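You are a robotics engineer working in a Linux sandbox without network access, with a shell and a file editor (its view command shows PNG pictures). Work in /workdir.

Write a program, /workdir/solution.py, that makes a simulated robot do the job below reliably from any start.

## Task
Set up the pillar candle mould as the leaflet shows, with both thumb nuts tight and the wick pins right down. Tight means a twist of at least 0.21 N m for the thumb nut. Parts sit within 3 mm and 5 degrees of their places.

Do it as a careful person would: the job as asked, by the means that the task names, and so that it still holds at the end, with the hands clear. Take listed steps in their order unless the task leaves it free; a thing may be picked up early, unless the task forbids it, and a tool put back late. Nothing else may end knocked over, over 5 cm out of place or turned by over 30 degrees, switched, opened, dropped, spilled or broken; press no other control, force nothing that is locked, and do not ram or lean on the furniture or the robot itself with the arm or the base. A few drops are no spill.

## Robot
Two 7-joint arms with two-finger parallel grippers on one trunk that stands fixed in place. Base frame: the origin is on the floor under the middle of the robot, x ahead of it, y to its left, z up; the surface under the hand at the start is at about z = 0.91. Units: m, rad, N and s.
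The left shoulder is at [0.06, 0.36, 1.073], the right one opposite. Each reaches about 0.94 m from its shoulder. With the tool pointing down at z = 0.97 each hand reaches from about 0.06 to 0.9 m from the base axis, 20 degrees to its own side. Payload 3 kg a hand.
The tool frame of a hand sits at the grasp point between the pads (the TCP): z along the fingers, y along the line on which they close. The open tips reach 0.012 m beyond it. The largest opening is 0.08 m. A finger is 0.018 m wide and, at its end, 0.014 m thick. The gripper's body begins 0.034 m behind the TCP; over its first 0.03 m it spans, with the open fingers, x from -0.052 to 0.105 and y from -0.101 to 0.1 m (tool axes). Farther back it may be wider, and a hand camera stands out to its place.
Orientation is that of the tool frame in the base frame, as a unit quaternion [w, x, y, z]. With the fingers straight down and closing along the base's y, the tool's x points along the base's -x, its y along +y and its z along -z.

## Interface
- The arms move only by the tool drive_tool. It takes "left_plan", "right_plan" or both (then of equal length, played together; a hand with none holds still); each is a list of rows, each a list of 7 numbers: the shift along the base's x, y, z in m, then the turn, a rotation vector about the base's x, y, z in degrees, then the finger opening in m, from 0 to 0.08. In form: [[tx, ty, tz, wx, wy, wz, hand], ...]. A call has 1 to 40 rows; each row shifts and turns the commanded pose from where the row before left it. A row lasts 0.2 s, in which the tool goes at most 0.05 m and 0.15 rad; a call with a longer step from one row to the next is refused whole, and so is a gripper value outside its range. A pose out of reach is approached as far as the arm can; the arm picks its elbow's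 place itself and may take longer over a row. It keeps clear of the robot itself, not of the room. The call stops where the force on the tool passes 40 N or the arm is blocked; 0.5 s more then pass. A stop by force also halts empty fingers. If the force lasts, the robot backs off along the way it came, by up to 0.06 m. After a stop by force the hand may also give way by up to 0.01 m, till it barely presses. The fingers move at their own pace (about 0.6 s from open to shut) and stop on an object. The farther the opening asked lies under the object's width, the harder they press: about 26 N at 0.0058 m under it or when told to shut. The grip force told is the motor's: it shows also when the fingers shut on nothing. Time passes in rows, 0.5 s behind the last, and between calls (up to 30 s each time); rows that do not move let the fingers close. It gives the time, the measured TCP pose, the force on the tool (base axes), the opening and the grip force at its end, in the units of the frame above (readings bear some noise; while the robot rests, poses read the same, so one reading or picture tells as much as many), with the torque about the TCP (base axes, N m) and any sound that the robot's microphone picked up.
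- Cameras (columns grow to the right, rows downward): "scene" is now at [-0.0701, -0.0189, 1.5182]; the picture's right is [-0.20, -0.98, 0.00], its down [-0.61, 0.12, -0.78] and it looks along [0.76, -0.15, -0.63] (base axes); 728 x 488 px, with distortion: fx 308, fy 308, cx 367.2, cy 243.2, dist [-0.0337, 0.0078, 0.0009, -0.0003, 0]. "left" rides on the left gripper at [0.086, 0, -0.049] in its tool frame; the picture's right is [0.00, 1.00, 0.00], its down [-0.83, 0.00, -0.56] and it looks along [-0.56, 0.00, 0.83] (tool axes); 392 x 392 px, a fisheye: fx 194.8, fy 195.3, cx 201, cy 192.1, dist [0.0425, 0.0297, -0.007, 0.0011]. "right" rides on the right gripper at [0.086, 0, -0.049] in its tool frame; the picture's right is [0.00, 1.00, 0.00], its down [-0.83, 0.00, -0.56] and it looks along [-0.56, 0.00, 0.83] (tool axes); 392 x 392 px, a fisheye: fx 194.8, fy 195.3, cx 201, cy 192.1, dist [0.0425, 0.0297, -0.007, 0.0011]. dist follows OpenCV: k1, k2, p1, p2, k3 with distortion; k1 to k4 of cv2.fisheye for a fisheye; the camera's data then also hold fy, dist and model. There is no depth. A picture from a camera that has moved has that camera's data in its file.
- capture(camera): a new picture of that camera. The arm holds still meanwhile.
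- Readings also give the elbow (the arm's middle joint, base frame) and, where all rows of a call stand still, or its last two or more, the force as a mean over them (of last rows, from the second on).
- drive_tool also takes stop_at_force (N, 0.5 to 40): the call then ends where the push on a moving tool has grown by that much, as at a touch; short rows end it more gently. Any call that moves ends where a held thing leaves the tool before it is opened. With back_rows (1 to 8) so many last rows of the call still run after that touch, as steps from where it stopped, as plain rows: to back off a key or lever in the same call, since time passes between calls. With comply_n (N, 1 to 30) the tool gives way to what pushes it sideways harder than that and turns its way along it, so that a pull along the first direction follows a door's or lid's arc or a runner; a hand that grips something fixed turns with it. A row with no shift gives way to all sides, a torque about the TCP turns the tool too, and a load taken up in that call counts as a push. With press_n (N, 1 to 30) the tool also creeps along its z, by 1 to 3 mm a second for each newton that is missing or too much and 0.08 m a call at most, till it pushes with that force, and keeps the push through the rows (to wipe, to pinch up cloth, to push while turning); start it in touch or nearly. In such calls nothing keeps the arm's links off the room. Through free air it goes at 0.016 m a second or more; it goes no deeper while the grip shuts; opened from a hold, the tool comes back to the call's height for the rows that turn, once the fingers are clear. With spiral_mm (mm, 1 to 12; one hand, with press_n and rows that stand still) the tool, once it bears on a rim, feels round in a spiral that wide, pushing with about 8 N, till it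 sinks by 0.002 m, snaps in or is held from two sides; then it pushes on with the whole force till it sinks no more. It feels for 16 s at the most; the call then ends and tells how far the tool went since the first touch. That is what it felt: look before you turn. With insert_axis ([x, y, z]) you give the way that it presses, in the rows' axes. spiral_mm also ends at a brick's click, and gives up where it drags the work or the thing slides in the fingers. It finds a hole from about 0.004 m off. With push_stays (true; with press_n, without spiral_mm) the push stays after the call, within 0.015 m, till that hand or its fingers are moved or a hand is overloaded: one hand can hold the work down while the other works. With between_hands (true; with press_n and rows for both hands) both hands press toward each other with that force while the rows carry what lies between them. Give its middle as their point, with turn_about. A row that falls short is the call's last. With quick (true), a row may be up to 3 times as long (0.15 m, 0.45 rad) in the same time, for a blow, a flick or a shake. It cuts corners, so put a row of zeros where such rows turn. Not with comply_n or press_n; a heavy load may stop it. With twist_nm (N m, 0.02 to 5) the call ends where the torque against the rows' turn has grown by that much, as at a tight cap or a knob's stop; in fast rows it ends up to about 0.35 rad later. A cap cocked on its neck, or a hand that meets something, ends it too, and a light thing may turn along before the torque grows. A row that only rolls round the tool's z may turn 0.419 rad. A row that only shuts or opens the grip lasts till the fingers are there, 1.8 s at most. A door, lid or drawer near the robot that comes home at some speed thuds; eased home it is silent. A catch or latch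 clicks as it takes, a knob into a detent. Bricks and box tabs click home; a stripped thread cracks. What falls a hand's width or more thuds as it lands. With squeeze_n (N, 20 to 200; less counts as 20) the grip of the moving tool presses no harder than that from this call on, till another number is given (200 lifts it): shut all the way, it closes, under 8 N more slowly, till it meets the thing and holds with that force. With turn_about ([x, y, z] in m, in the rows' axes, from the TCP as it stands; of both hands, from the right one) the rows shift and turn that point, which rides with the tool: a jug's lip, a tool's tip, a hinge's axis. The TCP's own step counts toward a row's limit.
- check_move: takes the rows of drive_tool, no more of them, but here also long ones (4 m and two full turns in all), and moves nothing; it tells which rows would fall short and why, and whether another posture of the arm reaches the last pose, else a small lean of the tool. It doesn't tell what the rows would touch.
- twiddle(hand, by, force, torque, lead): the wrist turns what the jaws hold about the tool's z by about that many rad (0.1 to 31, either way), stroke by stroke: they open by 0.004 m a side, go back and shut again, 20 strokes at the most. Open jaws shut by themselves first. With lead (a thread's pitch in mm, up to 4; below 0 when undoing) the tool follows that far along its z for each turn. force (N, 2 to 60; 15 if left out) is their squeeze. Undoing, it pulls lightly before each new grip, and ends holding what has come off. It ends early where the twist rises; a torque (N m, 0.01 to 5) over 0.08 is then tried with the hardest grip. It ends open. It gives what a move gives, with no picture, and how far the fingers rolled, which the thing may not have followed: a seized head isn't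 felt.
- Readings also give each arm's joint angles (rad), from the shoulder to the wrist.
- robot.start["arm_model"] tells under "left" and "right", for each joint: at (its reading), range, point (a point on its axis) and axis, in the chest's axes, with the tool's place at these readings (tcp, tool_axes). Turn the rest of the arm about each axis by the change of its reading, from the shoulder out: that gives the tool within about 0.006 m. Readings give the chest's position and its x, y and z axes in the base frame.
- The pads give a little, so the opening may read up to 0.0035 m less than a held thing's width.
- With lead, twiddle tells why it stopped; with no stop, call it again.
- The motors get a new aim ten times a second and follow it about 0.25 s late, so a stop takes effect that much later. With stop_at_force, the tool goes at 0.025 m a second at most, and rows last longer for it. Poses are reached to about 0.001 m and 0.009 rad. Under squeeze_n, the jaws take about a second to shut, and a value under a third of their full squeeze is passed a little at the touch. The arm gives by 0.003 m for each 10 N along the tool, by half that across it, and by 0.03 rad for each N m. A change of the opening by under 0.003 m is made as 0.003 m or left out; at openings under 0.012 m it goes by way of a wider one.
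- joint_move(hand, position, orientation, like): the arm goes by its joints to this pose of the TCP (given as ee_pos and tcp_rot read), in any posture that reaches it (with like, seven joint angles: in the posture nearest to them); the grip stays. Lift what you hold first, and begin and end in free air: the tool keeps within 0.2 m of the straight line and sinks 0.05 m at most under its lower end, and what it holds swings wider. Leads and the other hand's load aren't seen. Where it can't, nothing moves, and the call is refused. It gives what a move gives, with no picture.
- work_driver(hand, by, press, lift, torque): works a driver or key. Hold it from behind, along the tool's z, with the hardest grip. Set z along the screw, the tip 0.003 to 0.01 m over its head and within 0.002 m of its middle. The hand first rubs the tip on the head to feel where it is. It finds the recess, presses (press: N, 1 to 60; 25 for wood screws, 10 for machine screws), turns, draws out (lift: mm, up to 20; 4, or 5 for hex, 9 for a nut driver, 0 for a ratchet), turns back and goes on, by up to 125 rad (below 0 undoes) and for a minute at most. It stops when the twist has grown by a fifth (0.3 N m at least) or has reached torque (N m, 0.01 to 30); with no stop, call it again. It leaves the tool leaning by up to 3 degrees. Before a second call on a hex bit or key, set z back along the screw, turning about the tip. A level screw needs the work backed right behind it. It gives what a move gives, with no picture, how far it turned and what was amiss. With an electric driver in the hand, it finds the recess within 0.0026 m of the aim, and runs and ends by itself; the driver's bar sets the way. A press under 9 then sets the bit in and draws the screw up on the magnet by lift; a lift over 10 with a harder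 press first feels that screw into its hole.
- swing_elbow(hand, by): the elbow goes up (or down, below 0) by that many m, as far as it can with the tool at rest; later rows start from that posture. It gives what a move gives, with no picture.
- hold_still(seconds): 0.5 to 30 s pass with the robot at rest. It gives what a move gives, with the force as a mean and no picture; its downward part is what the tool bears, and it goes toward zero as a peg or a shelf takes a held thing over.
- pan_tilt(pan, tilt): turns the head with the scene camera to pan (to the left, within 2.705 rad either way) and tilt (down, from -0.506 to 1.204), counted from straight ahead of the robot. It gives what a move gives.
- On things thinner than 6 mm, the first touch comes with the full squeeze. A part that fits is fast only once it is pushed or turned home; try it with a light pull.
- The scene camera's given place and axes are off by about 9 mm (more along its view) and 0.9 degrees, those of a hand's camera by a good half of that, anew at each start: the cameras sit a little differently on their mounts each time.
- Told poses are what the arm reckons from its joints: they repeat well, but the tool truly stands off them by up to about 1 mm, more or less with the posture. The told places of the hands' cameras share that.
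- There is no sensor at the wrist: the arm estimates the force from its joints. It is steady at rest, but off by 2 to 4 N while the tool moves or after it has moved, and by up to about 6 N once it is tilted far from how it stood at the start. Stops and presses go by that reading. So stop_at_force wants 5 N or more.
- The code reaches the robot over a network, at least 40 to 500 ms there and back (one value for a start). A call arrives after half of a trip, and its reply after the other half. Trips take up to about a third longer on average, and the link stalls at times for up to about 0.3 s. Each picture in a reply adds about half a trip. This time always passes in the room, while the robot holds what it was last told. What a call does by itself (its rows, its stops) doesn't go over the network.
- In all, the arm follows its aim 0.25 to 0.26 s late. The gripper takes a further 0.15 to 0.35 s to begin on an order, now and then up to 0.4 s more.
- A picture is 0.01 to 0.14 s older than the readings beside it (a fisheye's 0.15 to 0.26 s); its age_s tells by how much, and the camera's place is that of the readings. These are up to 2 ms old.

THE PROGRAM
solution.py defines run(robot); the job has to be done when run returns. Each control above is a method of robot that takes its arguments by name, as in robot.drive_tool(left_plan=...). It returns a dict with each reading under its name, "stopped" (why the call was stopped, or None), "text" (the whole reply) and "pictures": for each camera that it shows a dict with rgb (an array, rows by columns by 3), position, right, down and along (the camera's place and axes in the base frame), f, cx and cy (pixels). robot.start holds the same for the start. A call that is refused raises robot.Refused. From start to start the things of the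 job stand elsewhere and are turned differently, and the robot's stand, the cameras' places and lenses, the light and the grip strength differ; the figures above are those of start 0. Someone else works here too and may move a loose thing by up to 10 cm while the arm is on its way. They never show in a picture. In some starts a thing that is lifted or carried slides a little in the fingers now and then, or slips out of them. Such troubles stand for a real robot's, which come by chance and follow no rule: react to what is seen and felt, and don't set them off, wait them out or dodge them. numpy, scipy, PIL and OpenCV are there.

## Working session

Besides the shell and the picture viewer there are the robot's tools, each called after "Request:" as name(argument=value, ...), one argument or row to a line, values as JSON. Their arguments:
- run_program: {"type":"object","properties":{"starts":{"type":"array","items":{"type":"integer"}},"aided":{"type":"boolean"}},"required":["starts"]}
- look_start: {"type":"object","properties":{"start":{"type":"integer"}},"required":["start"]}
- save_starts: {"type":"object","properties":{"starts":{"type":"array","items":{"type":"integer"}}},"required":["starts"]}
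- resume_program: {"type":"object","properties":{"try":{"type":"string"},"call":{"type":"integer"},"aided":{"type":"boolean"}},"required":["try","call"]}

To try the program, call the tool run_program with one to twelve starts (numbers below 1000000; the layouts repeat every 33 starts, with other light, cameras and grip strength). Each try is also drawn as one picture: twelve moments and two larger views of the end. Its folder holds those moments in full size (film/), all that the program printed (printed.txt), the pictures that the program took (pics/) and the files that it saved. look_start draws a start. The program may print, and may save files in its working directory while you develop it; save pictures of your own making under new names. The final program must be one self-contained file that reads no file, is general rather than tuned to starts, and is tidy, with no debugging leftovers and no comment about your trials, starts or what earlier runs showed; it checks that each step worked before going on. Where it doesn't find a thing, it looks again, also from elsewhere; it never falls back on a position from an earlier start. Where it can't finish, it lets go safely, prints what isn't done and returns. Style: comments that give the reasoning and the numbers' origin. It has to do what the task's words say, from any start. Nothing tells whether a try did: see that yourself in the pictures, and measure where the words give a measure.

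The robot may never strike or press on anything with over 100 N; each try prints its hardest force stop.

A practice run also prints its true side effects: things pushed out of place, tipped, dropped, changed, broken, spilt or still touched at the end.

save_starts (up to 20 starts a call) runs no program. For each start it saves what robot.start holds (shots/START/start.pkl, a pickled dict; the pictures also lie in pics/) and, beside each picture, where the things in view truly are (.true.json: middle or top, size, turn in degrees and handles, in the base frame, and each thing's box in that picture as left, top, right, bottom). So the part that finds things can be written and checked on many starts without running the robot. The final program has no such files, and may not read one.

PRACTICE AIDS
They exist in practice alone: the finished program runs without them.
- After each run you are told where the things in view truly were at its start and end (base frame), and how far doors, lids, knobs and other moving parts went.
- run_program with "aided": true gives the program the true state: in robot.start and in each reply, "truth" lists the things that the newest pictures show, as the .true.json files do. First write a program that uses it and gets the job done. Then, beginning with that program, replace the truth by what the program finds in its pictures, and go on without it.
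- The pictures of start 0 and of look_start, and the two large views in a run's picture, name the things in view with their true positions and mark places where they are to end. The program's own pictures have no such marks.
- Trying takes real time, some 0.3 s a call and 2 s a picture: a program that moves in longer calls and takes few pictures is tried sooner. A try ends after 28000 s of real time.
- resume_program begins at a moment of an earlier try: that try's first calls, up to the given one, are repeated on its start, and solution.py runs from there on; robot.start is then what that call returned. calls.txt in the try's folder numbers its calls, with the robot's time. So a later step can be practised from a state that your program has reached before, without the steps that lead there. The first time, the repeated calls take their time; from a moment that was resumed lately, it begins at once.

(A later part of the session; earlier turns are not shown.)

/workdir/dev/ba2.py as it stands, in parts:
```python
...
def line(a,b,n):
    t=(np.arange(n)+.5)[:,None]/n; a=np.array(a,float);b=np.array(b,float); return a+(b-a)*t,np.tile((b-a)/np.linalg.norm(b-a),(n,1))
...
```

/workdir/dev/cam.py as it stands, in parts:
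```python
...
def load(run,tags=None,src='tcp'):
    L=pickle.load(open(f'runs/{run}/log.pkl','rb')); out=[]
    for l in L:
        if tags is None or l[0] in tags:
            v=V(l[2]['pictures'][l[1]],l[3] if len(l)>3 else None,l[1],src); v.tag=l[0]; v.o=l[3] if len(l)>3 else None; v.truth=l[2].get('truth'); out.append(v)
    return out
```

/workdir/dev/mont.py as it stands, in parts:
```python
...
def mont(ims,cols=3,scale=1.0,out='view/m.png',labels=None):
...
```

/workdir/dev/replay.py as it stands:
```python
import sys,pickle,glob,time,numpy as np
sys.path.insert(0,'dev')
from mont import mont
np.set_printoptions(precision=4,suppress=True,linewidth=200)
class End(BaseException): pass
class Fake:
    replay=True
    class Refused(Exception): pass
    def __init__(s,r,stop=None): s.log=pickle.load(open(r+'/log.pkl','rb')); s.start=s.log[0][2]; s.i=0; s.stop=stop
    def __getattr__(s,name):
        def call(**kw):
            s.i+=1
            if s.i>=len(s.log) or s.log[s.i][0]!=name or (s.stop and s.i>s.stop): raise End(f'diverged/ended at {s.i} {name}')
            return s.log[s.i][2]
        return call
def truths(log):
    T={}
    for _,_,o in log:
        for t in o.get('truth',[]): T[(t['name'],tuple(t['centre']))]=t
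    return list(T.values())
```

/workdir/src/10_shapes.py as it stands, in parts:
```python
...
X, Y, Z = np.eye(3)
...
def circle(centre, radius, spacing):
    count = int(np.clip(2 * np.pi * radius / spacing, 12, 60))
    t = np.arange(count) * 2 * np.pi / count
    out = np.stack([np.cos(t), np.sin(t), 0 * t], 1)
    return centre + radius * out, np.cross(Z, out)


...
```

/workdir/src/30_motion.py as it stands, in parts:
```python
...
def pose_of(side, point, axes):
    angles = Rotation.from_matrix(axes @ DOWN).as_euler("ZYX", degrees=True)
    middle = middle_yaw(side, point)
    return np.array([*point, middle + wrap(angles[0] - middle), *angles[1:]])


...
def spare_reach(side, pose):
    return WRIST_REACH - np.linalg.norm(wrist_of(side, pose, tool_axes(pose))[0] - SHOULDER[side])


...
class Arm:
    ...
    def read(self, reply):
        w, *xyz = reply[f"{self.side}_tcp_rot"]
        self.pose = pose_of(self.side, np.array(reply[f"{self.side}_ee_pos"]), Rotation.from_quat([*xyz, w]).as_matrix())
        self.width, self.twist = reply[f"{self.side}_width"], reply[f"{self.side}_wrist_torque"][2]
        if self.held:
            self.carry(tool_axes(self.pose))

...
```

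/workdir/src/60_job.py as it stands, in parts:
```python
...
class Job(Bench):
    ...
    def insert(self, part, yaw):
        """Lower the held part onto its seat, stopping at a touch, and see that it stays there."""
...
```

View /workdir/runs/022_start9/film.png

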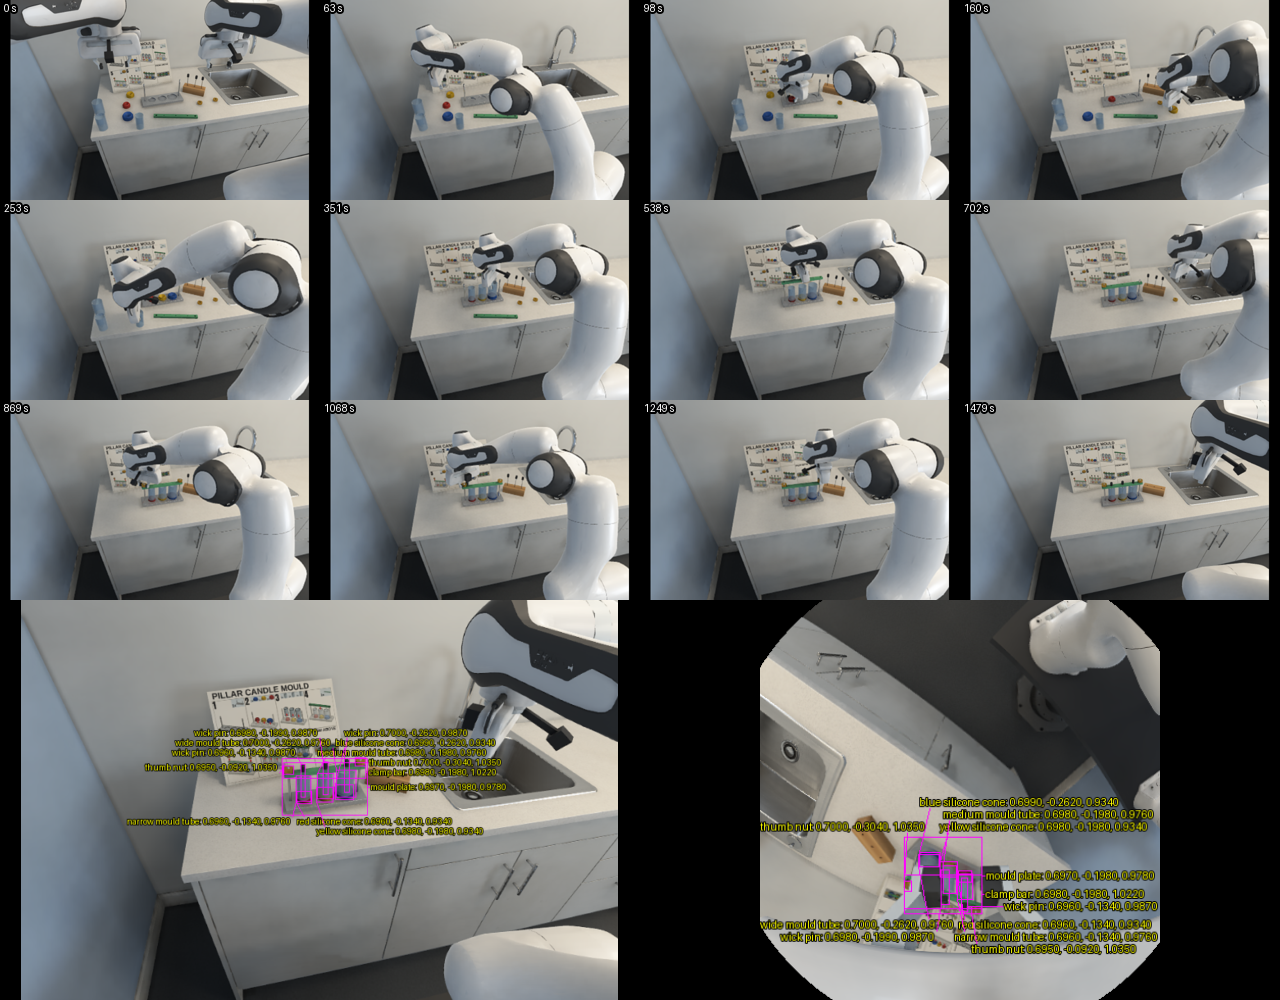

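```bash
cd /workdir && cut -c1-420 runs/022_start9/notes.txt | grep -v identify | tail -n +191 | grep -v ' stack ' | head -150
```

```text
 704.0 #453 sight nut [0.1932,0.8041] 1 60
 707.7 #456 sight nut [0.593,0.4664] 0.9583 72
 715.5 #461 grip nut right 0.01 [29.1844,0.,0.] 0.0293
 715.5 #462 sight nut [-0.0226,0.3141] 1 33
 715.5 #462 hold [-0.5461,0.2371,13.8012] 1 33
 720.9 #466 held nut [0.0041,-0.0297,0.] 0.9697 33 0.0293
 723.4 #468 held nut [0.0029,0.0011,-0.] 1 33 0.0293
 731.0 #473 stop stopped in row 6 (right hand): the force on the tool changed 
 731.0 #473 insert nut [0.,0.] short 9.7 [0.1203,0.4546]
 733.2 #476 held nut [-0.1625,-0.1348,-0.] 0.9688 32 0.029
 742.9 #482 stop stopped in row 6 (right hand): the force on the tool changed 
 742.9 #482 insert nut [0.,0.] short 0.3001 [0.0961,0.4134]
 746.3 #485 PLACED nut [-0.3375,0.1067] 0.9298 57
 754.9 #489 nut 1 7.715 0.7465 71 296
 762.5 #493 stroke 296 0.09 0.02849
 768.9 #497 nut 1 6.789 0.8714 70 296
 776.3 #501 stroke 296 0 -0.1512
 782.7 #505 nut 1 5.97 0.7826 69 296
 790.0 #509 stroke 296 -0.05 0.02885
 796.3 #513 nut 1 5.199 0.7536 69 296
 803.8 #517 stroke 296 0.07 -0.1506
 809.9 #521 nut 1 3.817 0.7879 66 296
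 817.5 #525 stroke 296 0.02 0.03213
 823.6 #529 nut 1 2.789 0.7714 70 296
 831.8 #533 stroke 296 -0.1 0.04326
 838.6 #537 nut 1 1.617 0.7571 70 296
 846.1 #541 stroke 296 0.1 0.1056
 852.8 #545 nut 1 0.5169 0.7536 69 296
 860.7 #551 nut 0 0.3751 0.8028 71 296
 868.6 #555 stroke 252 0.07 0.2914
 882.3 #561 nut 1 0.3629 0.7746 71 296
 889.4 #565 stroke 248.5 0.14 -0.1406
 895.2 #569 nut 1 0.2097 0.8169 71 296
1034.1 #714 TIGHT 1 0.4338 idle -0.0125 -0.02375 0.29/0.9 0.39/0.7 0.20/0.7 0.51/0.8 0.47/0.8 0.42/0.9 0.44/0.9 0.29/0.6 0.18/0.6 0.12/0.0 -0.09/0.2 -0.07/0.2 0.11/-0.0 0.03/0.3 0.07/-0.0 0.26/0.3 0.25/0.1 0.09/0.2 0.29/0.7 0.17/0.5 0.23/0.8 0.45/1.2
1042.3 #719 nut 0 0.06967 0.7465 71 296
1078.7 #756 TIGHT 0 0.3412 idle -0.1875 0.06375 0.08/0.5 0.55/0.9
1085.2 #761 nut 1 0.2227 0.7313 67 296
1258.7 #934 not tight 0.10/0.1 0.02/0.0 -0.10/-0.1 -0.02/-0.1 -0.35/-0.5 0.16/0.1 0.07/0.5 -0.07/0.1 0.03/0.1 -0.02/-0.1 -0.19/-0.0 -0.23/-0.3 -0.30/-0.4 0.04/0.5 0.15/0.6 0.16/0.3 0.24/0.1 -0.19/0.1 -0.03/-0.1 -0.10/-0.3 0.01/0.0 0.23/0.4 0.43/0.4 0.05/0.2 -0.11/0.3 -0.14/0.1 -0.28/0.0 -0.20/-0.3 0.20/0.6 0.29/0.2 0.07/0.5 -0.08/0.4 -0.10/0.1 -0.13/-0.1 -0.38/-0.1 0.01/0.1 0.23/0.7 0.05/0.3 -0.04/0.2 -0.19/0.0 -0.26
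1263.5 #937 nut 1 0.174 0.7606 71 296
1297.7 #971 TIGHT 1 0.4825 idle -0.065 0.06 0.18/0.4 0.12/0.0 0.18/-0.1 0.04/-0.1 0.12/-0.1 0.21/0.2 0.65/0.5
1304.3 #976 nut 0 0.07087 0.7606 71 296
1333.2 #1005 TIGHT 0 0.4012 idle -0.1088 0.1825 0.06/0.0 0.68/0.7
1343.0 #1009 sight pin [-0.7108,0.1113] 0.7778 90
1346.9 #1012 sight pin [-0.0454,0.1918] 0.6863 102
1354.2 #1017 grip pin right 0.00177 [-33.6819,10.,0.] 0.013
1354.2 #1018 sight pin [-0.2254,-0.7376] 0.75 64
1354.2 #1018 hold [-20.3534,-0.1636,114.4044] 0.75 64
1362.2 #1023 held pin [0.0303,-0.0531,0.] 0.7339 109 0.013
1364.5 #1025 held pin [0.0005,0.1598,-0.] 0.7982 109 0.013
1379.6 #1032 insert pin [0.,0.] short -0.09901 [-0.5362,0.0647]
1383.2 #1035 PLACED pin [-0.5856,-0.1494] 0.9459 37
1388.6 #1038 sight pin [0.1417,0.8083] 0.5056 89
1392.5 #1041 sight pin [0.1339,0.202] 0.5098 102
1399.7 #1046 grip pin right 0.005522 [-33.6819,10.,0.] 0.013
1399.7 #1047 sight pin [1.2489,1.2593] 0.7188 64
1399.7 #1047 hold [-20.9101,1.5038,114.9103] 0.7188 64
1407.4 #1052 held pin [-0.0741,-0.3556,-0.] 0.5909 110 0.013
1409.8 #1054 held pin [-0.1913,-0.5004,-0.] 0.4404 109 0.013
1425.6 #1061 insert pin [0.,0.] short -0.599 [-1.0242,0.1552]
1429.5 #1064 PLACED pin [0.0843,-0.5456] 1 38
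1434.3 #1067 sight pin [0.1527,-0.3139] 0.8621 87
1438.1 #1070 sight pin [-0.4983,0.2963] 0.5728 103
1445.3 #1075 grip pin right 0.01 [146.3181,10.,0.] 0.0132
1445.3 #1076 sight pin [-0.7588,-1.2797] 0.7143 63
1445.3 #1076 hold [-19.8939,1.1591,113.373] 0.7143 63
1452.9 #1081 held pin [-0.2346,-0.4057,0.] 0.3889 108 0.013
1455.3 #1083 held pin [-0.1757,-0.3619,-0.] 0.3148 108 0.013
1470.8 #1090 insert pin [0.,0.] short -0.299 [-0.8726,0.5474]
1475.0 #1093 PLACED pin [0.1914,-1.4827] 1 37
```

```bash
cd /workdir && for s in 12 10; do grep -v identify runs/022_start$s/notes.txt | grep -B3 -A3 -m1 'stop \(out\|None\|the\|stopped.*blocked\)\|REACH'; done; grep -v identify runs/022_start29/notes.txt | cut -c1-200 | head -40; python3 - <<'E'
import pickle
for s in (12,10):
    L=pickle.load(open(f'runs/022_start{s}/log.pkl','rb'))
    for i,(n,k,o) in enumerate(L):
        if 'out of reach' in o.get('text','') : print(s,i,n,str(k)[:300]); print(o['text'][:900]); break
E
```

```text
 214.5 #126 grip narrow tube right 0.01 [213.7739,10.,0.] 0.0416
 214.5 #127 sight narrow tube [0.2272,-0.9492] 0.8835 103
 214.5 #127 hold [-12.6452,0.4181,69.2577] 0.8835 103
 219.3 #129 stop None REACH
 219.3 #129 MISHAP the hand was stopped on its way up
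 220.5 #130 stop None REACH
 220.5 #130 MISHAP the hand was stopped on its way up
 272.6 #149 insert narrow tube [0.,0.] short -0.3994 [0.501,0.2281]
 276.1 #152 stack [0.0815,0.1487] 0.05516 0.8763 283
 276.1 #152 PLACED narrow tube [0.166,-0.1543] 0.9531 128
 286.4 #154 stop None REACH
 288.1 #156 sight medium tube [-0.9691,-1.6884] 0.8195 133
 292.5 #159 sight medium tube [0.3521,0.0071] 0.7613 155
 300.9 #164 grip medium tube right 0.01 [227.3455,10.,0.] 0.048
  34.1 #19 pin 0.9263 [0.0026,-0.0003,0.]
  34.1 #19 pin 0.9775 [-0.003,-0.0003,0.]
  34.1 #19 pin 1 [0.0046,-0.0001,0.]
  58.1 #27 mounts [0.0023,0.0012,0.0025,0.0011,0.0113,-0.0021] [0.0025,-0.001,0.011,-0.0062,-0.0044,-0.0114]
  67.7 #30 sight narrow cone [-0.3504,0.0023] 1 91
  71.2 #33 sight narrow cone [-0.1112,0.3234] 1 96
  74.6 #35 grip narrow cone right 0.01 [143.4064,10.,0.] 0.0422
  74.6 #36 sight narrow cone [-0.1497,-0.2397] 1 64
  74.6 #36 hold [-3.4602,0.2951,20.4089] 1 64
  85.8 #40 stop stopped in row 7 (right hand): the held thing left the tool; 
  85.8 #40 MISHAP the narrow cone slipped out of the fingers
 148.2 #75 GIVE UP I cannot find the narrow cone
12 129 drive_tool {'right_plan': [[0.0, 0.0, 0.027492, 0.0, 0.0, 0.0, 0.0], [0.0, 0.0, 0.027492, 0.0, 0.0, 0.0, 0.0], [0.0, 0.0, 0.027492, 0.0, 0.0, 0.0, 0.0], [0.0, 0.0, 0.027492, 0.0, 0.0, 0.0, 0.0], [0.0, 0.0, 0.027492, 0.0, 0.0, 0.0, 0.0]]}
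t: 219.3
left_ee_pos: [0.3598, 0.4191, 1.2401]
left_tcp_rot: [0.001, 0.342, 0.94, -0.001]
left_force: [1.2, -1.2, 0.3]
left_wrist_torque: [-0.01, 0.04, -0.13]
left_width: 0.08
left_grasp_force: 0.1
left_joint angles: [-0.522, -0.806, 0.204, 2.325, 0.15, 1.613, -1.073]
left_elbow: [-0.0809, 0.2599, 1.35]
right_ee_pos: [0.7718, 0.0302, 1.0919]
right_tcp_rot: [-0.025, 0.953, 0.29, 0.085]
right_force: [-0.5, -1.7, -3.3]
right_wrist_torque: [0.19, -0.02, 0.12]
right_width: 0.0416
right_grasp_force: 27.8
right_joint angles: [0.37, 1.042, 0.45, 0.476, -0.386, 1.485, -3.157]
right_elbow: [0.3358, -0.214, 1.1689]
right hand out of reach, approached as far as the arm can: row 4 (row 4: the arm is stretched; short by 0.019 m and 0.0 rad)
right joints allow a turn about the tool's z of: [5.236, -0.349]
chest position: [0.0, 0.0001, 1.0729]
chest axes: [[1.0, 0.0, 0.0], [0.0, 1.0, 0.0], [0.0, 0.0, 1.
10 154 drive_tool {'right_plan': [[0.000675, 0.006932, 0.0, -0.004404, 0.001956, 7.369577, 0.071], [0.000675, 0.006932, 0.0, -0.004619, 0.001375, 7.369577, 0.071], [0.000675, 0.006932, 0.0, -0.004757, 0.000772, 7.369576, 0.071], [0.000675, 0.006932, 0.0, -0.004817, 0.000155, 7.369576, 0.071], [0.000675, 0.006932, 0.0
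t: 286.4
left_ee_pos: [0.3584, 0.4185, 1.2412]
left_tcp_rot: [0.001, 0.341, 0.94, 0.0]
left_force: [-1.1, -0.5, 1.8]
left_wrist_torque: [0.25, -0.11, 0.16]
left_width: 0.08
left_grasp_force: 0.0
left_joint angles: [-0.244, -0.789, 0.031, 2.33, 0.023, 1.599, -0.918]
left_elbow: [-0.0999, 0.3172, 1.354]
right_ee_pos: [0.7037, 0.1432, 1.0742]
right_tcp_rot: [-0.03, 0.933, 0.349, 0.084]
right_force: [0.9, -0.6, -0.4]
right_wrist_torque: [-0.16, 0.09, -0.03]
right_width: 0.0704
right_grasp_force: 0.1
right_joint angles: [0.494, 1.101, 0.646, 0.457, -0.579, 1.485, -3.094]
right_elbow: [0.3111, -0.1691, 1.1571]
right hand out of reach, approached as far as the arm can: row 38 (row 38: the arm is stretched; short by 0.006 m and 0.105 rad)
right joints allow a turn about the tool's z of: [5.236, -0.524]
chest position: [-0.0001, -0.0001, 1.0731]
chest axes: [[1.0, 0.0, -0.0001], [0.0, 1.0, 0.0], 
```

```bash
cd /workdir && grep -l twiddle dev/*.py; grep -l -i 'twiddle\|rolled' runs/*/printed.txt runs/*/calls.txt 2>/dev/null | head; python3 - <<'E'
import pickle,numpy as np
L=pickle.load(open('runs/022_start9/log.pkl','rb'))
for i,(n,k,o) in enumerate(L):
    if n=='capture' and i>385 and i<1010:
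        T=[t for t in o['truth'] if 'nut' in t['name'] or 'plate' in t['name'] or 'bar' in t['name']]
        print(i,o['t'],' | '.join(f"{t['name'][-5:]} {t['centre']} {t['yaw']}" for t in T))
print([ (i,l) for i,(n,k,o) in enumerate(L) for l in o.get('text','').split('\n') if 'sound' in l or 'heard' in l])
E
```

```text
dev/ex7.py
dev/ex8.py
dev/ex9.py
runs/015_start11/printed.txt
runs/016_start11/printed.txt
runs/015_start11/calls.txt
runs/016_start11/calls.txt
runs/017_start11/calls.txt
runs/018_start11/calls.txt
runs/019_start11/calls.txtTraceback (most recent call last):
  File "<stdin>", line 6, in <module>
KeyError: 't'
```

```bash
cd /workdir && cat dev/ex8.py; cut -c1-400 runs/016_start11/printed.txt | head -40; python3 - <<'E'
import pickle,numpy as np
L=pickle.load(open('runs/022_start9/log.pkl','rb'))
for i,(n,k,o) in enumerate(L):
    if n=='capture' and i>385 and i<1010:
        T=[t for t in o['truth'] if 'nut' in t['name'] or 'plate' in t['name'] or 'bar' in t['name']]
        print(i,' | '.join(f"{t['name'][-3:]} {t['centre'][2] if 'pla' not in t['name'] else t['centre'][:2]} {t['yaw']}" for t in T))
print([ (i,l) for i,(n,k,o) in enumerate(L) for l in o.get('text','').split('\n') if 'sound' in l or 'heard' in l])
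E
```

```text
def tw(A,**kw):
    o=A.robot.twiddle(hand=A.h,**kw); A.read(o); A.show('twiddle'); print('   ',{k:o[k] for k in o if not k.startswith(('left','right','chest','head','text','truth','pict'))}); A.sync(); A.w=min(0.08,A.width); print('   yaw',A.a); return o
def run(robot):
    A=Arm(robot,'right'); Wd=W(robot); A.go(hold=1); Wd.update(A.snap('x','scene'))
    for i in range(3):
        o=tw(A,by=31,force=15,torque=0.3,lead=1.25); c=A.snap('held'); tr(c,'nut'); tr(c,'plate')
        if len(extra(o))>2 or o['stopped']: break
    o=tw(A,by=1.5,force=15,torque=0.3,lead=1.25); c=A.snap('held'); tr(c,'nut'); tr(c,'plate')
    A.go(w=0.0,hold=6,squeeze_n=60); A.show('grip')
    for k in range(8):
        A.go(a=A.a+[-1,0,0],hold=3); A.show('turn %.1f %.1f'%(A.a[0],Rot.from_matrix(A.rot@DOWN).as_euler('ZYX',degrees=True)[0]))
    c=A.snap('held'); tr(c,'nut'); tr(c,'plate')
    A.go(w=0.05,hold=4); A.show('open')
    A.go(A.p+[0,0,0.08]); Wd.update(A.snap('held'))
twiddle [0.6846, -0.2979, 1.0417] F [1.2, -0.4, 0.6] T [0.03, -0.03, 0.11] w 0.0447 0.0 t 612.1 ['fingers rolled: 15.708', 'strokes: 6']
    {'stopped': None, 't': 612.1, 'fingers rolled': 15.708, 'strokes': 6}
   yaw [-91.45726451  -0.33029236  -0.48204074]
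   TRUTH thumb nut [0.685, -0.298, 1.035] -16.0 0 [1.027, 1.042]
   TRUTH thumb nut [0.636, -0.471, 0.917] -1.0 0 [0.91, 0.925]
   TRUTH mould plate [0.685, -0.192, 0.978] -90.0 0 [0.91, 1.046]
twiddle [0.683, -0.2986, 1.0426] F [1.8, 0.3, 1.4] T [-0.15, 0.17, 0.19] w 0.0447 0.1 t 663.5 ['fingers rolled: 4.59', 'strokes: 5', 'stopped: the twist at the wrist rose to the torque asked for']
    {'stopped': 'the twist at the wrist rose to the torque asked for', 't': 663.5, 'fingers rolled': 4.59, 'strokes': 5}
   yaw [-3.89874879  0.22524716 -0.12237278]
   TRUTH thumb nut [0.683, -0.299, 1.035] -79.0 0 [1.027, 1.042]
   TRUTH thumb nut [0.636, -0.471, 0.917] -1.0 0 [0.91, 0.925]
   TRUTH mould plate [0.684, -0.193, 0.978] -90.0 0 [0.91, 1.046]
twiddle [0.6833, -0.2987, 1.0427] F [0.8, 0.3, -0.1] T [0.03, 0.07, 0.01] w 0.045 0.0 t 678.1 ['fingers rolled: 0.017', 'strokes: 2', 'stopped: the twist at the wrist rose to the torque asked for']
    {'stopped': 'the twist at the wrist rose to the torque asked for', 't': 678.1, 'fingers rolled': 0.017, 'strokes': 2}
   yaw [-12.62958282   0.2403799    0.08868218]
   TRUTH thumb nut [0.683, -0.299, 1.035] -82.0 0 [1.027, 1.042]
   TRUTH thumb nut [0.636, -0.471, 0.917] -1.0 0 [0.91, 0.925]
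   TRUTH mould plate [0.684, -0.193, 0.978] -90.0 0 [0.91, 1.046]
grip [0.6833, -0.2987, 1.0427] F [0.9, 0.3, 0.1] T [-0.01, 0.1, 0.02] w 0.0286 43.4 t 681.9 []
turn -13.6 -13.2 [0.6833, -0.2987, 1.0427] F [1.3, -0.3, -0.1] T [0.08, 0.1, 0.2] w 0.0286 43.0 t 683.3 []
turn -14.6 -14.2 [0.6833, -0.2987, 1.0427] F [0.8, -0.3, 0.1] T [-0.02, 0.17, 0.32] w 0.0286 42.7 t 684.8 []
turn -15.6 -15.2 [0.6833, -0.2987, 1.0427] F [1.3, -0.8, 0.7] T [0.08, 0.04, 0.33] w 0.0286 43.4 t 686.3 []
turn -16.6 -16.2 [0.6833, -0.2987, 1.0427] F [1.4, -0.2, 0.1] T [0.21, 0.05, 0.33] w 0.0286 42.5 t 687.7 []
turn -17.6 -17.1 [0.6833, -0.2987, 1.0427] F [1.6, -0.6, 0.2] T [0.0, 0.23, 0.38] w 0.0286 42.6 t 689.2 []
turn -18.6 -18.1 [0.6833, -0.2987, 1.0427] F [1.8, 0.1, 0.4] T [0.22, 0.34, 0.34] w 0.0286 42.9 t 690.7 []
turn -19.6 -19.3 [0.6833, -0.2987, 1.0426] F [2.3, 0.4, 1.0] T [0.24, 0.25, 0.24] w 0.0286 42.9 t 692.1 []
turn -20.6 -20.0 [0.6833, -0.2987, 1.0426] F [2.4, 0.3, 1.0] T [0.36, 0.28, 0.23] w 0.0286 43.0 t 693.6 []
   TRUTH thumb nut [0.683, -0.299, 1.035] -90.0 0 [1.027, 1.042]
   TRUTH thumb nut [0.636, -0.471, 0.917] -1.0 0 [0.91, 0.925]
   TRUTH mould plate [0.684, -0.193, 0.978] -90.0 0 [0.91, 1.046]
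open [0.6833, -0.2987, 1.0427] F [2.2, 0.2, 1.1] T [0.26, 0.24, 0.0] w 0.0497 0.1 t 697.0 []
388 ate [0.695, -0.197] -87.0 | bar 1.022 -87.0 | nut 1.043 -115.0 | nut 0.917 129.0
390 ate [0.695, -0.197] -87.0 | bar 1.022 -87.0 | nut 1.043 -115.0 | nut 0.917 129.0
392 ate [0.695, -0.197] -87.0 | bar 1.022 -87.0 | nut 1.043 -115.0 | nut 0.917 129.0
400 ate [0.695, -0.197] -87.0 | bar 1.022 -87.0 | nut 1.042 -51.0 | nut 0.917 129.0
408 ate [0.695, -0.197] -87.0 | bar 1.022 -87.0 | nut 1.041 13.0 | nut 0.917 129.0
416 ate [0.695, -0.197] -87.0 | bar 1.022 -87.0 | nut 1.04 78.0 | nut 0.917 129.0
424 ate [0.695, -0.197] -87.0 | bar 1.022 -87.0 | nut 1.039 144.0 | nut 0.917 129.0
432 ate [0.695, -0.197] -87.0 | bar 1.022 -87.0 | nut 1.038 -153.0 | nut 0.917 129.0
440 ate [0.695, -0.197] -87.0 | bar 1.022 -87.0 | nut 1.037 -90.0 | nut 0.917 129.0
448 ate [0.695, -0.197] -87.0 | bar 1.022 -87.0 | nut 1.036 -27.0 | nut 0.917 129.0
453 ate [0.695, -0.197] -87.0 | bar 1.022 -87.0 | nut 1.036 -27.0 | nut 0.917 129.0
456 ate [0.695, -0.197] -87.0 | bar 1.022 -87.0 | nut 1.036 -27.0 | nut 0.917 129.0
462 ate [0.695, -0.197] -87.0 | bar 1.022 -87.0 | nut 1.036 -27.0 | nut 0.918 130.0
466 ate [0.695, -0.197] -87.0 | bar 1.022 -87.0 | nut 1.036 -27.0 | nut 1.073 150.0
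468 ate [0.695, -0.197] -87.0 | bar 1.022 -87.0 | nut 1.036 -27.0 | nut 1.057 150.0
476 ate [0.695, -0.197] -87.0 | bar 1.022 -87.0 | nut 1.036 -27.0 | nut 1.057 151.0
485 ate [0.695, -0.197] -87.0 | bar 1.022 -87.0 | nut 1.036 -27.0 | nut 1.043 153.0
487 ate [0.695, -0.197] -87.0 | bar 1.022 -87.0 | nut 1.036 -27.0 | nut 1.043 153.0
489 ate [0.695, -0.197] -87.0 | bar 1.022 -87.0 | nut 1.036 -27.0 | nut 1.043 153.0
497 ate [0.695, -0.197] -87.0 | bar 1.022 -87.0 | nut 1.036 -27.0 | nut 1.042 -143.0
505 ate [0.695, -0.197] -87.0 | bar 1.022 -87.0 | nut 1.036 -27.0 | nut 1.041 -80.0
513 ate [0.695, -0.197] -87.0 | bar 1.022 -87.0 | nut 1.036 -27.0 | nut 1.04 -16.0
521 ate [0.695, -0.197] -87.0 | bar 1.022 -87.0 | nut 1.036 -27.0 | nut 1.039 47.0
529 ate [0.695, -0.197] -87.0 | bar 1.022 -87.0 | nut 1.036 -27.0 | nut 1.038 111.0
537 ate [0.695, -0.197] -87.0 | bar 1.022 -87.0 | nut 1.036 -27.0 | nut 1.037 175.0
545 ate [0.695, -0.197] -87.0 | bar 1.022 -87.0 | nut 1.036 -27.0 | nut 1.036 -120.0
549 ate [0.695, -0.197] -87.0 | bar 1.022 -87.0 | nut 1.036 -27.0 | nut 1.036 -120.0
551 ate [0.695, -0.197] -87.0 | bar 1.022 -87.0 | nut 1.036 -27.0 | nut 1.036 -120.0
559 ate [0.696, -0.197] -88.0 | bar 1.022 -88.0 | nut 1.035 -166.0 | nut 1.036 -121.0
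561 ate [0.696, -0.197] -88.0 | bar 1.022 -88.0 | nut 1.035 -166.0 | nut 1.036 -121.0
569 ate [0.697, -0.198] -88.0 | bar 1.022 -88.0 | nut 1.035 -166.0 | nut 1.035 123.0
717 ate [0.697, -0.198] -89.0 | bar 1.022 -88.0 | nut 1.035 -166.0 | nut 1.035 70.0
719 ate [0.697, -0.198] -89.0 | bar 1.022 -88.0 | nut 1.035 -166.0 | nut 1.035 70.0
759 ate [0.697, -0.198] -89.0 | bar 1.022 -88.0 | nut 1.035 -165.0 | nut 1.035 70.0
761 ate [0.697, -0.198] -89.0 | bar 1.022 -88.0 | nut 1.035 -165.0 | nut 1.035 70.0
937 ate [0.697, -0.198] -89.0 | bar 1.022 -88.0 | nut 1.035 -165.0 | nut 1.035 70.0
974 ate [0.697, -0.198] -89.0 | bar 1.022 -88.0 | nut 1.035 -165.0 | nut 1.035 70.0
976 ate [0.697, -0.198] -89.0 | bar 1.022 -88.0 | nut 1.035 -165.0 | nut 1.035 70.0
1009 ate [0.697, -0.198] -89.0 | bar 1.022 -89.0 | nut 1.035 -165.0 | nut 1.035 70.0
[]
```

```bash
cd /workdir && cat > dev/q1.py <<'E'
import pickle,numpy as np,sys
from scipy.spatial.transform import Rotation as Rot
import matplotlib; matplotlib.use('Agg'); import matplotlib.pyplot as plt
L=pickle.load(open(sys.argv[1]+'/log.pkl','rb')); a,b=int(sys.argv[2]),int(sys.argv[3])
D=[]
for i,(n,k,o) in enumerate(L):
    if a<=i<b and n!='capture':
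        w,*q=o['right_tcp_rot']; R=Rot.from_quat([*q,w]).as_matrix()@np.diag([-1,1,-1])
        D.append([i,np.degrees(np.arctan2(R[1,0],R[0,0])),*o['right_wrist_torque'],*o['right_force'],o['right_width'],o['right_grasp_force'],o['right_ee_pos'][2]])
D=np.array(D); f,ax=plt.subplots(5,1,figsize=(13,10),sharex=True)
ax[0].plot(D[:,0],D[:,1],'.-'); ax[1].plot(D[:,0],D[:,4],'.-'); ax[1].grid(); ax[2].plot(D[:,0],D[:,5:8],'.-'); ax[2].grid(); ax[3].plot(D[:,0],D[:,8],'.-'); ax[3].set_ylim(0.026,0.032); ax[4].plot(D[:,0],D[:,9],'.-'); plt.tight_layout(); plt.savefig('view/q.png',dpi=90)
E
python3 -c "import matplotlib" && python3 dev/q1.py runs/022_start9 550 1008
```

```text
Traceback (most recent call last):
  File "<string>", line 1, in <module>
    import matplotlib
ModuleNotFoundError: No module named 'matplotlib'
```

View /workdir/view/q.png

```text
The path /workdir/view/q.png does not exist. Please provide a valid path.
```

```bash
cd /workdir && cat > dev/plot.py <<'E'
import cv2,numpy as np
def plot(x,panels,out='view/q.png',W=1250,H=170):
    im=np.full((H*len(panels)+20,W+60,3),255,np.uint8); x=np.array(x,float); X=(50+(x-x.min())/(np.ptp(x)+1e-9)*W).astype(int)
    for k,(name,ys,*lim) in enumerate(panels):
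        ys=np.array(ys,float).reshape(len(x),-1); lo,hi=lim if lim else (np.nanmin(ys),np.nanmax(ys)); Y=lambda v:(k*H+H-8-(np.clip(v,lo,hi)-lo)/(hi-lo+1e-12)*(H-16)).astype(int)
        for v in np.linspace(lo,hi,5): y=int(Y(np.array(v))); cv2.line(im,(50,y),(W+50,y),(220,220,220)); cv2.putText(im,f'{v:.3g}',(0,y+4),0,0.4,(0,0,0))
        for c,col in zip(ys.T,((200,0,0),(0,150,0),(0,0,220),(0,150,200))):
            P=np.stack([X,Y(c)],1); cv2.polylines(im,[P.astype(np.int32)],False,col,1); [cv2.circle(im,tuple(map(int,p)),1,col,-1) for p in P]
        cv2.putText(im,name,(60,k*H+20),0,0.5,(0,0,0))
    for v in np.linspace(x.min(),x.max(),11): cv2.putText(im,f'{v:.0f}',(int(35+(v-x.min())/(np.ptp(x)+1e-9)*W),H*len(panels)+12),0,0.4,(0,0,0))
    cv2.imwrite(out,im)
E
cat > dev/q1.py <<'E'
import pickle,numpy as np,sys
sys.path.insert(0,'dev'); from plot import plot
from scipy.spatial.transform import Rotation as Rot
L=pickle.load(open(sys.argv[1]+'/log.pkl','rb')); a,b=int(sys.argv[2]),int(sys.argv[3])
D=[]
for i,(n,k,o) in enumerate(L):
    if a<=i<b and n!='capture':
        w,*q=o['right_tcp_rot']; R=Rot.from_quat([*q,w]).as_matrix()@np.diag([-1,1,-1])
        D.append([i,np.degrees(o['right_joint angles'][6]),*o['right_wrist_torque'],*o['right_force'],o['right_width'],o['right_grasp_force'],o['right_ee_pos'][2]])
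D=np.array(D); plot(D[:,0],[('j7',D[:,1]),('Tz',D[:,4],-0.4,0.8),('F',D[:,5:8],-10,10),('w',D[:,8]*1000,26,32),('grip',D[:,9])])
E
python3 dev/q1.py runs/022_start9 550 1008
```

```text
(no output)
```

View /workdir/view/q.png

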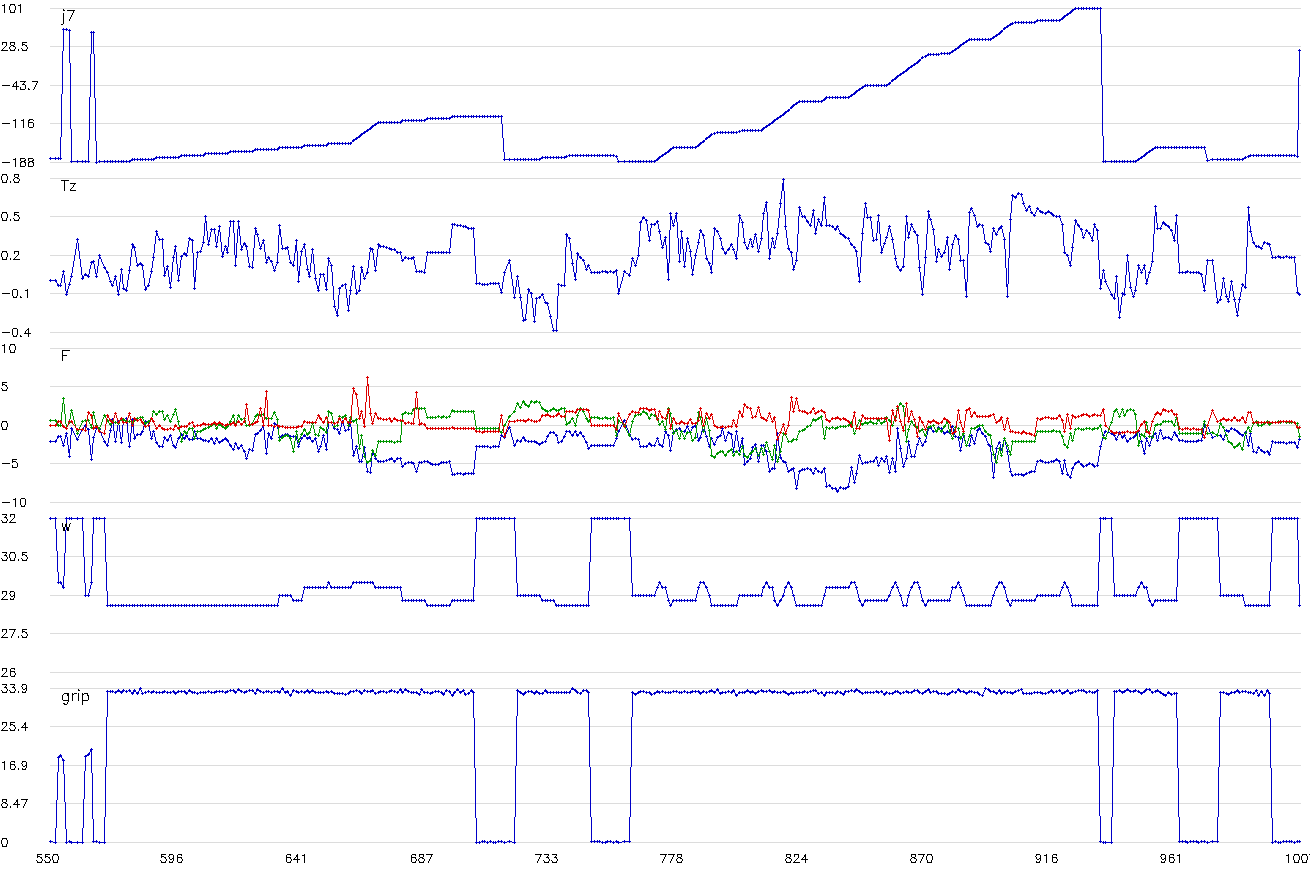

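```bash
cd /workdir && cat > dev/q2.py <<'E'
import pickle,numpy as np,sys
sys.path.insert(0,'dev'); from plot import plot
from scipy.spatial.transform import Rotation as Rot
L=pickle.load(open(sys.argv[1]+'/log.pkl','rb')); a,b=int(sys.argv[2]),int(sys.argv[3])
D=[]; q=lambda o:Rot.from_quat([*o['right_tcp_rot'][1:],o['right_tcp_rot'][0]]); C=q(L[0][2]); last=None
for i,(n,k,o) in enumerate(L):
    if n!='drive_tool' or 'right_plan' not in k: continue
    rows=np.array(k['right_plan'])
    for r in rows: C=Rot.from_rotvec(r[3:6],degrees=True)*C
    if o['stopped'] or 'out of reach' in o['text']: C=q(o)
    lag=(q(o)*C.inv()).as_rotvec(degrees=True)[2]
    if a<=i<b and abs(rows[:,3:6]).sum()>0: D.append([i,lag,o['right_wrist_torque'][2],o['right_width']*1000,rows[:,5].sum(),np.degrees(o['right_joint angles'][6])])
D=np.array(D); m=abs(D[:,4]+4)<0.1
print(np.polyfit(D[m,1],D[m,2],1),np.std(D[m,2]-np.polyval(np.polyfit(D[m,1],D[m,2],1),D[m,1])),np.polyfit(D[m,2],D[m,1],1))
print(D[~m].round(2)[:,[0,1,2,3,4]].tolist())
plot(np.arange(m.sum()),[('lag/1.7, Tz',np.c_[D[m,1]/1.72,D[m,2]],-0.4,0.8),('w',D[m,3],28,30),('j7',D[m,5])],H=280)
E
python3 dev/q2.py runs/022_start9 530 1008
```

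```text
[ 0.48976169 -0.06180918] 0.12746788100815376 [1.18537675 0.36976561]
[[533.0, 0.04, -0.1, 29.7, -296.0], [535.0, 0.78, 0.06, 40.7, 296.01], [541.0, 0.11, 0.1, 29.3, -296.0], [543.0, 0.33, -0.03, 40.3, 295.98], [548.0, 0.01, -0.1, 40.3, 18.02], [555.0, 0.29, 0.07, 29.3, -252.03], [558.0, -0.03, 0.03, 40.3, 234.02], [565.0, -0.14, 0.14, 29.5, -248.51], [567.0, 0.7, 0.03, 40.5, 248.49], [716.0, 0.27, 0.06, 40.7, 105.89], [758.0, 0.4, -0.1, 40.7, -9.93], [935.0, 0.53, 0.08, 40.7, 295.98], [973.0, 0.45, 0.16, 40.9, 45.91], [1007.0, 0.11, -0.11, 28.6, -241.6]]
```

View /workdir/view/q.png

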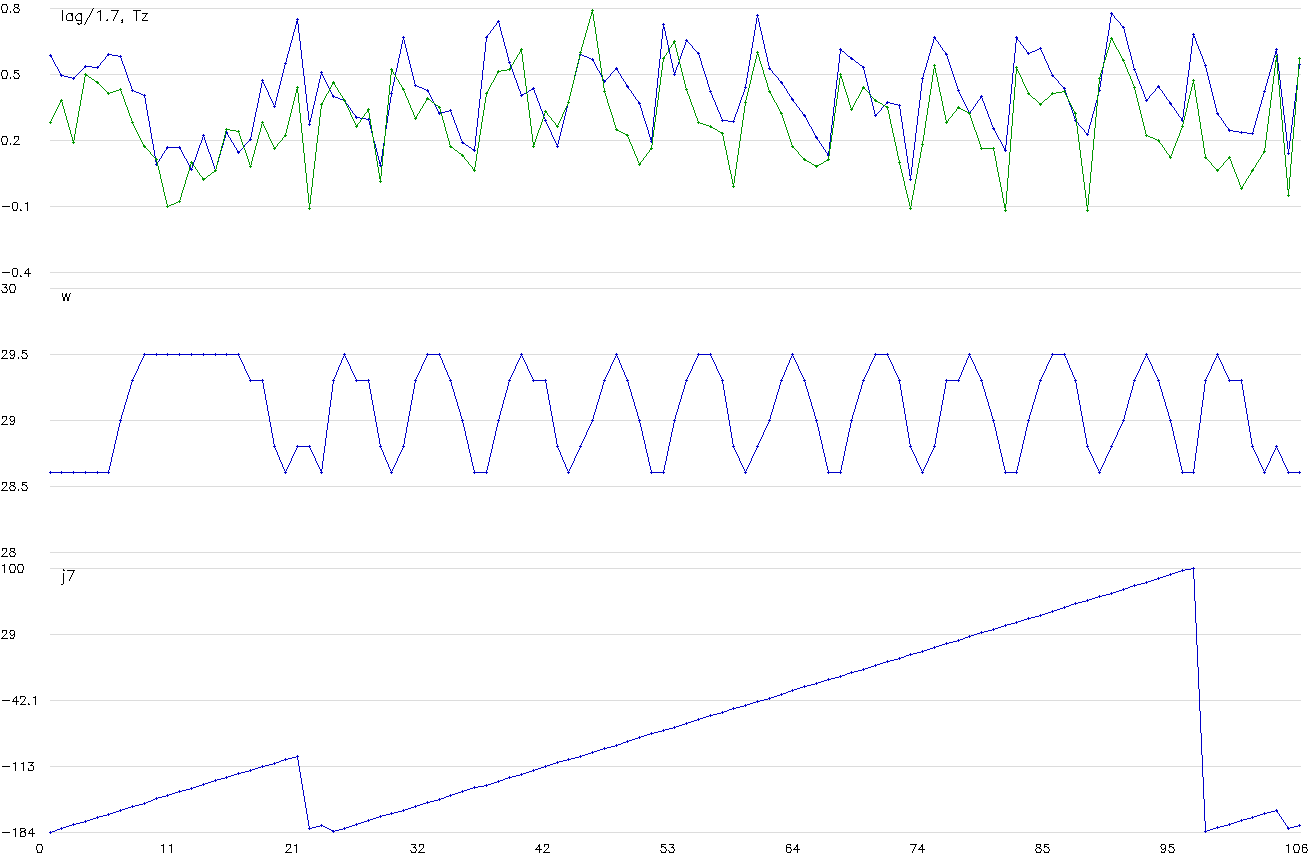

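```bash
cd /workdir && python3 - <<'E'
import pickle,numpy as np,sys
sys.path.insert(0,'dev'); from mont import mont
L=pickle.load(open('runs/022_start29/log.pkl','rb'))
for i in range(35,44):
    n,k,o=L[i]
    if n=='capture': print(i,'cap',[ (t['name'],t['centre'],t.get('tilt')) for t in o['truth'] if 'red' in t['name']]); continue
    r=np.array(k['right_plan']); print(i,o['t'],len(r),r.sum(0)[:6].round(3),r[-1,6],{a:b for a,b in k.items() if 'plan' not in a},o['right_ee_pos'],o['right_width'],o['right_grasp_force'],o['stopped'])
print(L[40][2]['text'][-700:])
print([t for t in L[36][2]['truth'] if 'red' in t['name']])
caps=[i for i in range(33,60) if L[i][0]=='capture']
mont([L[i][2]['pictures']['right']['rgb'] for i in caps[:6]],3,1.0,labels=caps)
E
```

```text
35 74.6 3 [0. 0. 0. 0. 0. 0.] 0.0 {'squeeze_n': 20} [0.7666, -0.0681, 0.9307] 0.0422 20.8 None
36 cap [('red silicone cone', [0.767, -0.068, 0.922], 0)]
37 76.0 2 [0.   0.   0.02 0.   0.   0.  ] 0.0 {} [0.7666, -0.0681, 0.9503] 0.0422 21.1 None
38 77.7 5 [0.    0.    0.138 0.    0.    0.   ] 0.0 {} [0.7659, -0.0678, 1.088] 0.0422 21.2 None
39 83.9 27 [-1.02000e-01 -7.00000e-02  0.00000e+00  1.18000e-01 -1.15000e-01
 -1.98187e+02] 0.0 {} [0.6642, -0.1382, 1.0882] 0.0418 20.7 None
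40 85.8 7 [ 0.    0.   -0.12  0.    0.    0.  ] 0.0 {} [0.6635, -0.1383, 0.9697] 0.0323 0.1 stopped in row 7 (right hand): the held thing left the tool; the commanded pose is now the measured one
41 87.4 4 [0.    0.    0.106 0.    0.    0.   ] 0.0 {} [0.6635, -0.1385, 1.0754] 0.0 16.6 None
42 89.1 5 [ 0.     0.     0.064 13.071  7.627 -9.831] 0.08 {} [0.6639, -0.1385, 1.1405] 0.0794 0.0 None
43 cap [('red silicone cone', [0.664, -0.137, 0.934], 0)]
0.887]
left_elbow: [-0.102, 0.3301, 1.3551]
right_ee_pos: [0.6635, -0.1383, 0.9697]
right_tcp_rot: [-0.076, 0.46, 0.884, 0.04]
right_force: [0.6, -0.7, 0.4]
right_mean force: [0.81, -1.42, -0.34]
right_wrist_torque: [-0.13, 0.19, -0.02]
right_width: 0.0323
right_grasp_force: 0.1
right_joint angles: [0.129, 0.421, 0.208, 1.763, 0.093, 1.018, 1.23]
right_elbow: [0.2589, -0.317, 1.3292]
right joints allow a turn about the tool's z of: [0.873, -5.411]
chest position: [-0.0001, -0.0001, 1.073]
chest axes: [[1.0, 0.0, 0.0001], [0.0, 1.0, 0.0], [-0.0001, 0.0, 1.0]]
head pan, tilt: [-0.173, 0.689]
stopped in row 7 (right hand): the held thing left the tool; the commanded pose is now the measured one
[{'name': 'red silicone cone', 'centre': [0.767, -0.068, 0.922], 'size': [0.044, 0.044, 0.024], 'yaw': -115.0, 'tilt': 0, 'foot_top_z': [0.91, 0.934]}]
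```

View /workdir/view/m.png

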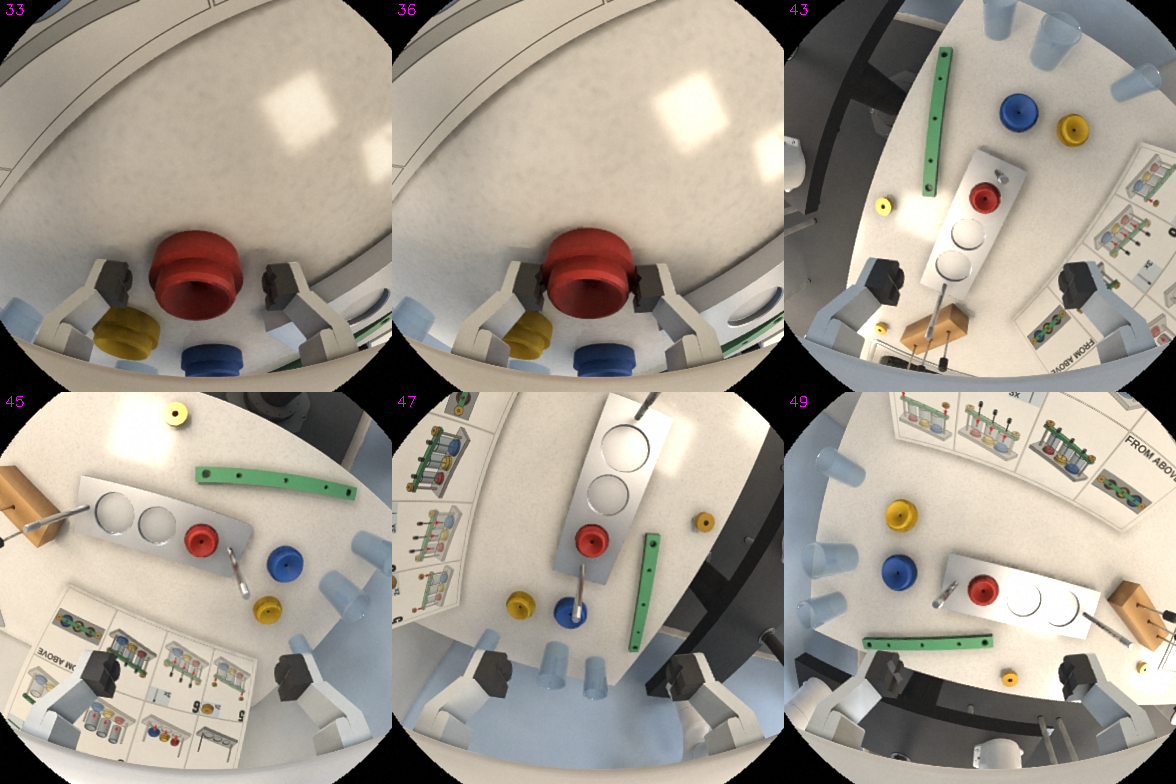

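```bash
cd /workdir && cat > dev/q3.py <<'E'
import sys; sys.argv=sys.argv[:1]
exec(open('dev/e1.py').read())
for s in (12,10,9,29):
    L=pickle.load(open(f'runs/022_start{s}/log.pkl','rb')); out=[]
    for i,(n,k,o) in enumerate(L):
        if n=='drive_tool' and o['right_joint angles'][3]<0.75:
            w,*q=o['right_tcp_rot']; p=pose_of('right',np.array(o['right_ee_pos']),Rotation.from_quat([*q,w]).as_matrix())
            out.append(f"{i}:{o['right_joint angles'][3]:.2f}/{spare_reach('right',p)*1000:.0f}"+'!'*('out of reach' in o['text']))
    print(s,' '.join(out[:14]))
L=pickle.load(open(f'runs/022_start9/log.pkl','rb'))
c=[1018,1023,1025,1052,1054,1081,1083,1093]
mont([L[i][2]['pictures']['right']['rgb'][120:360,100:300] for i in c],4,1.6,labels=c)
E
python3 dev/q3.py
```

```text
12 116:0.56/-6 129:0.48/-7! 130:0.49/-7! 131:0.49/-7! 132:0.53/-7! 133:0.49/-7! 134:0.51/-7! 135:0.45/-7! 136:0.46/-8!
10 154:0.46/-7! 155:0.70/-1 157:0.74/1 167:0.47/-7! 168:0.47/-7! 169:0.43/-7! 170:0.48/-7! 171:0.49/-7! 172:0.49/-7! 173:0.49/-7! 174:0.50/-7!
9 214:0.50/-6
29 
```

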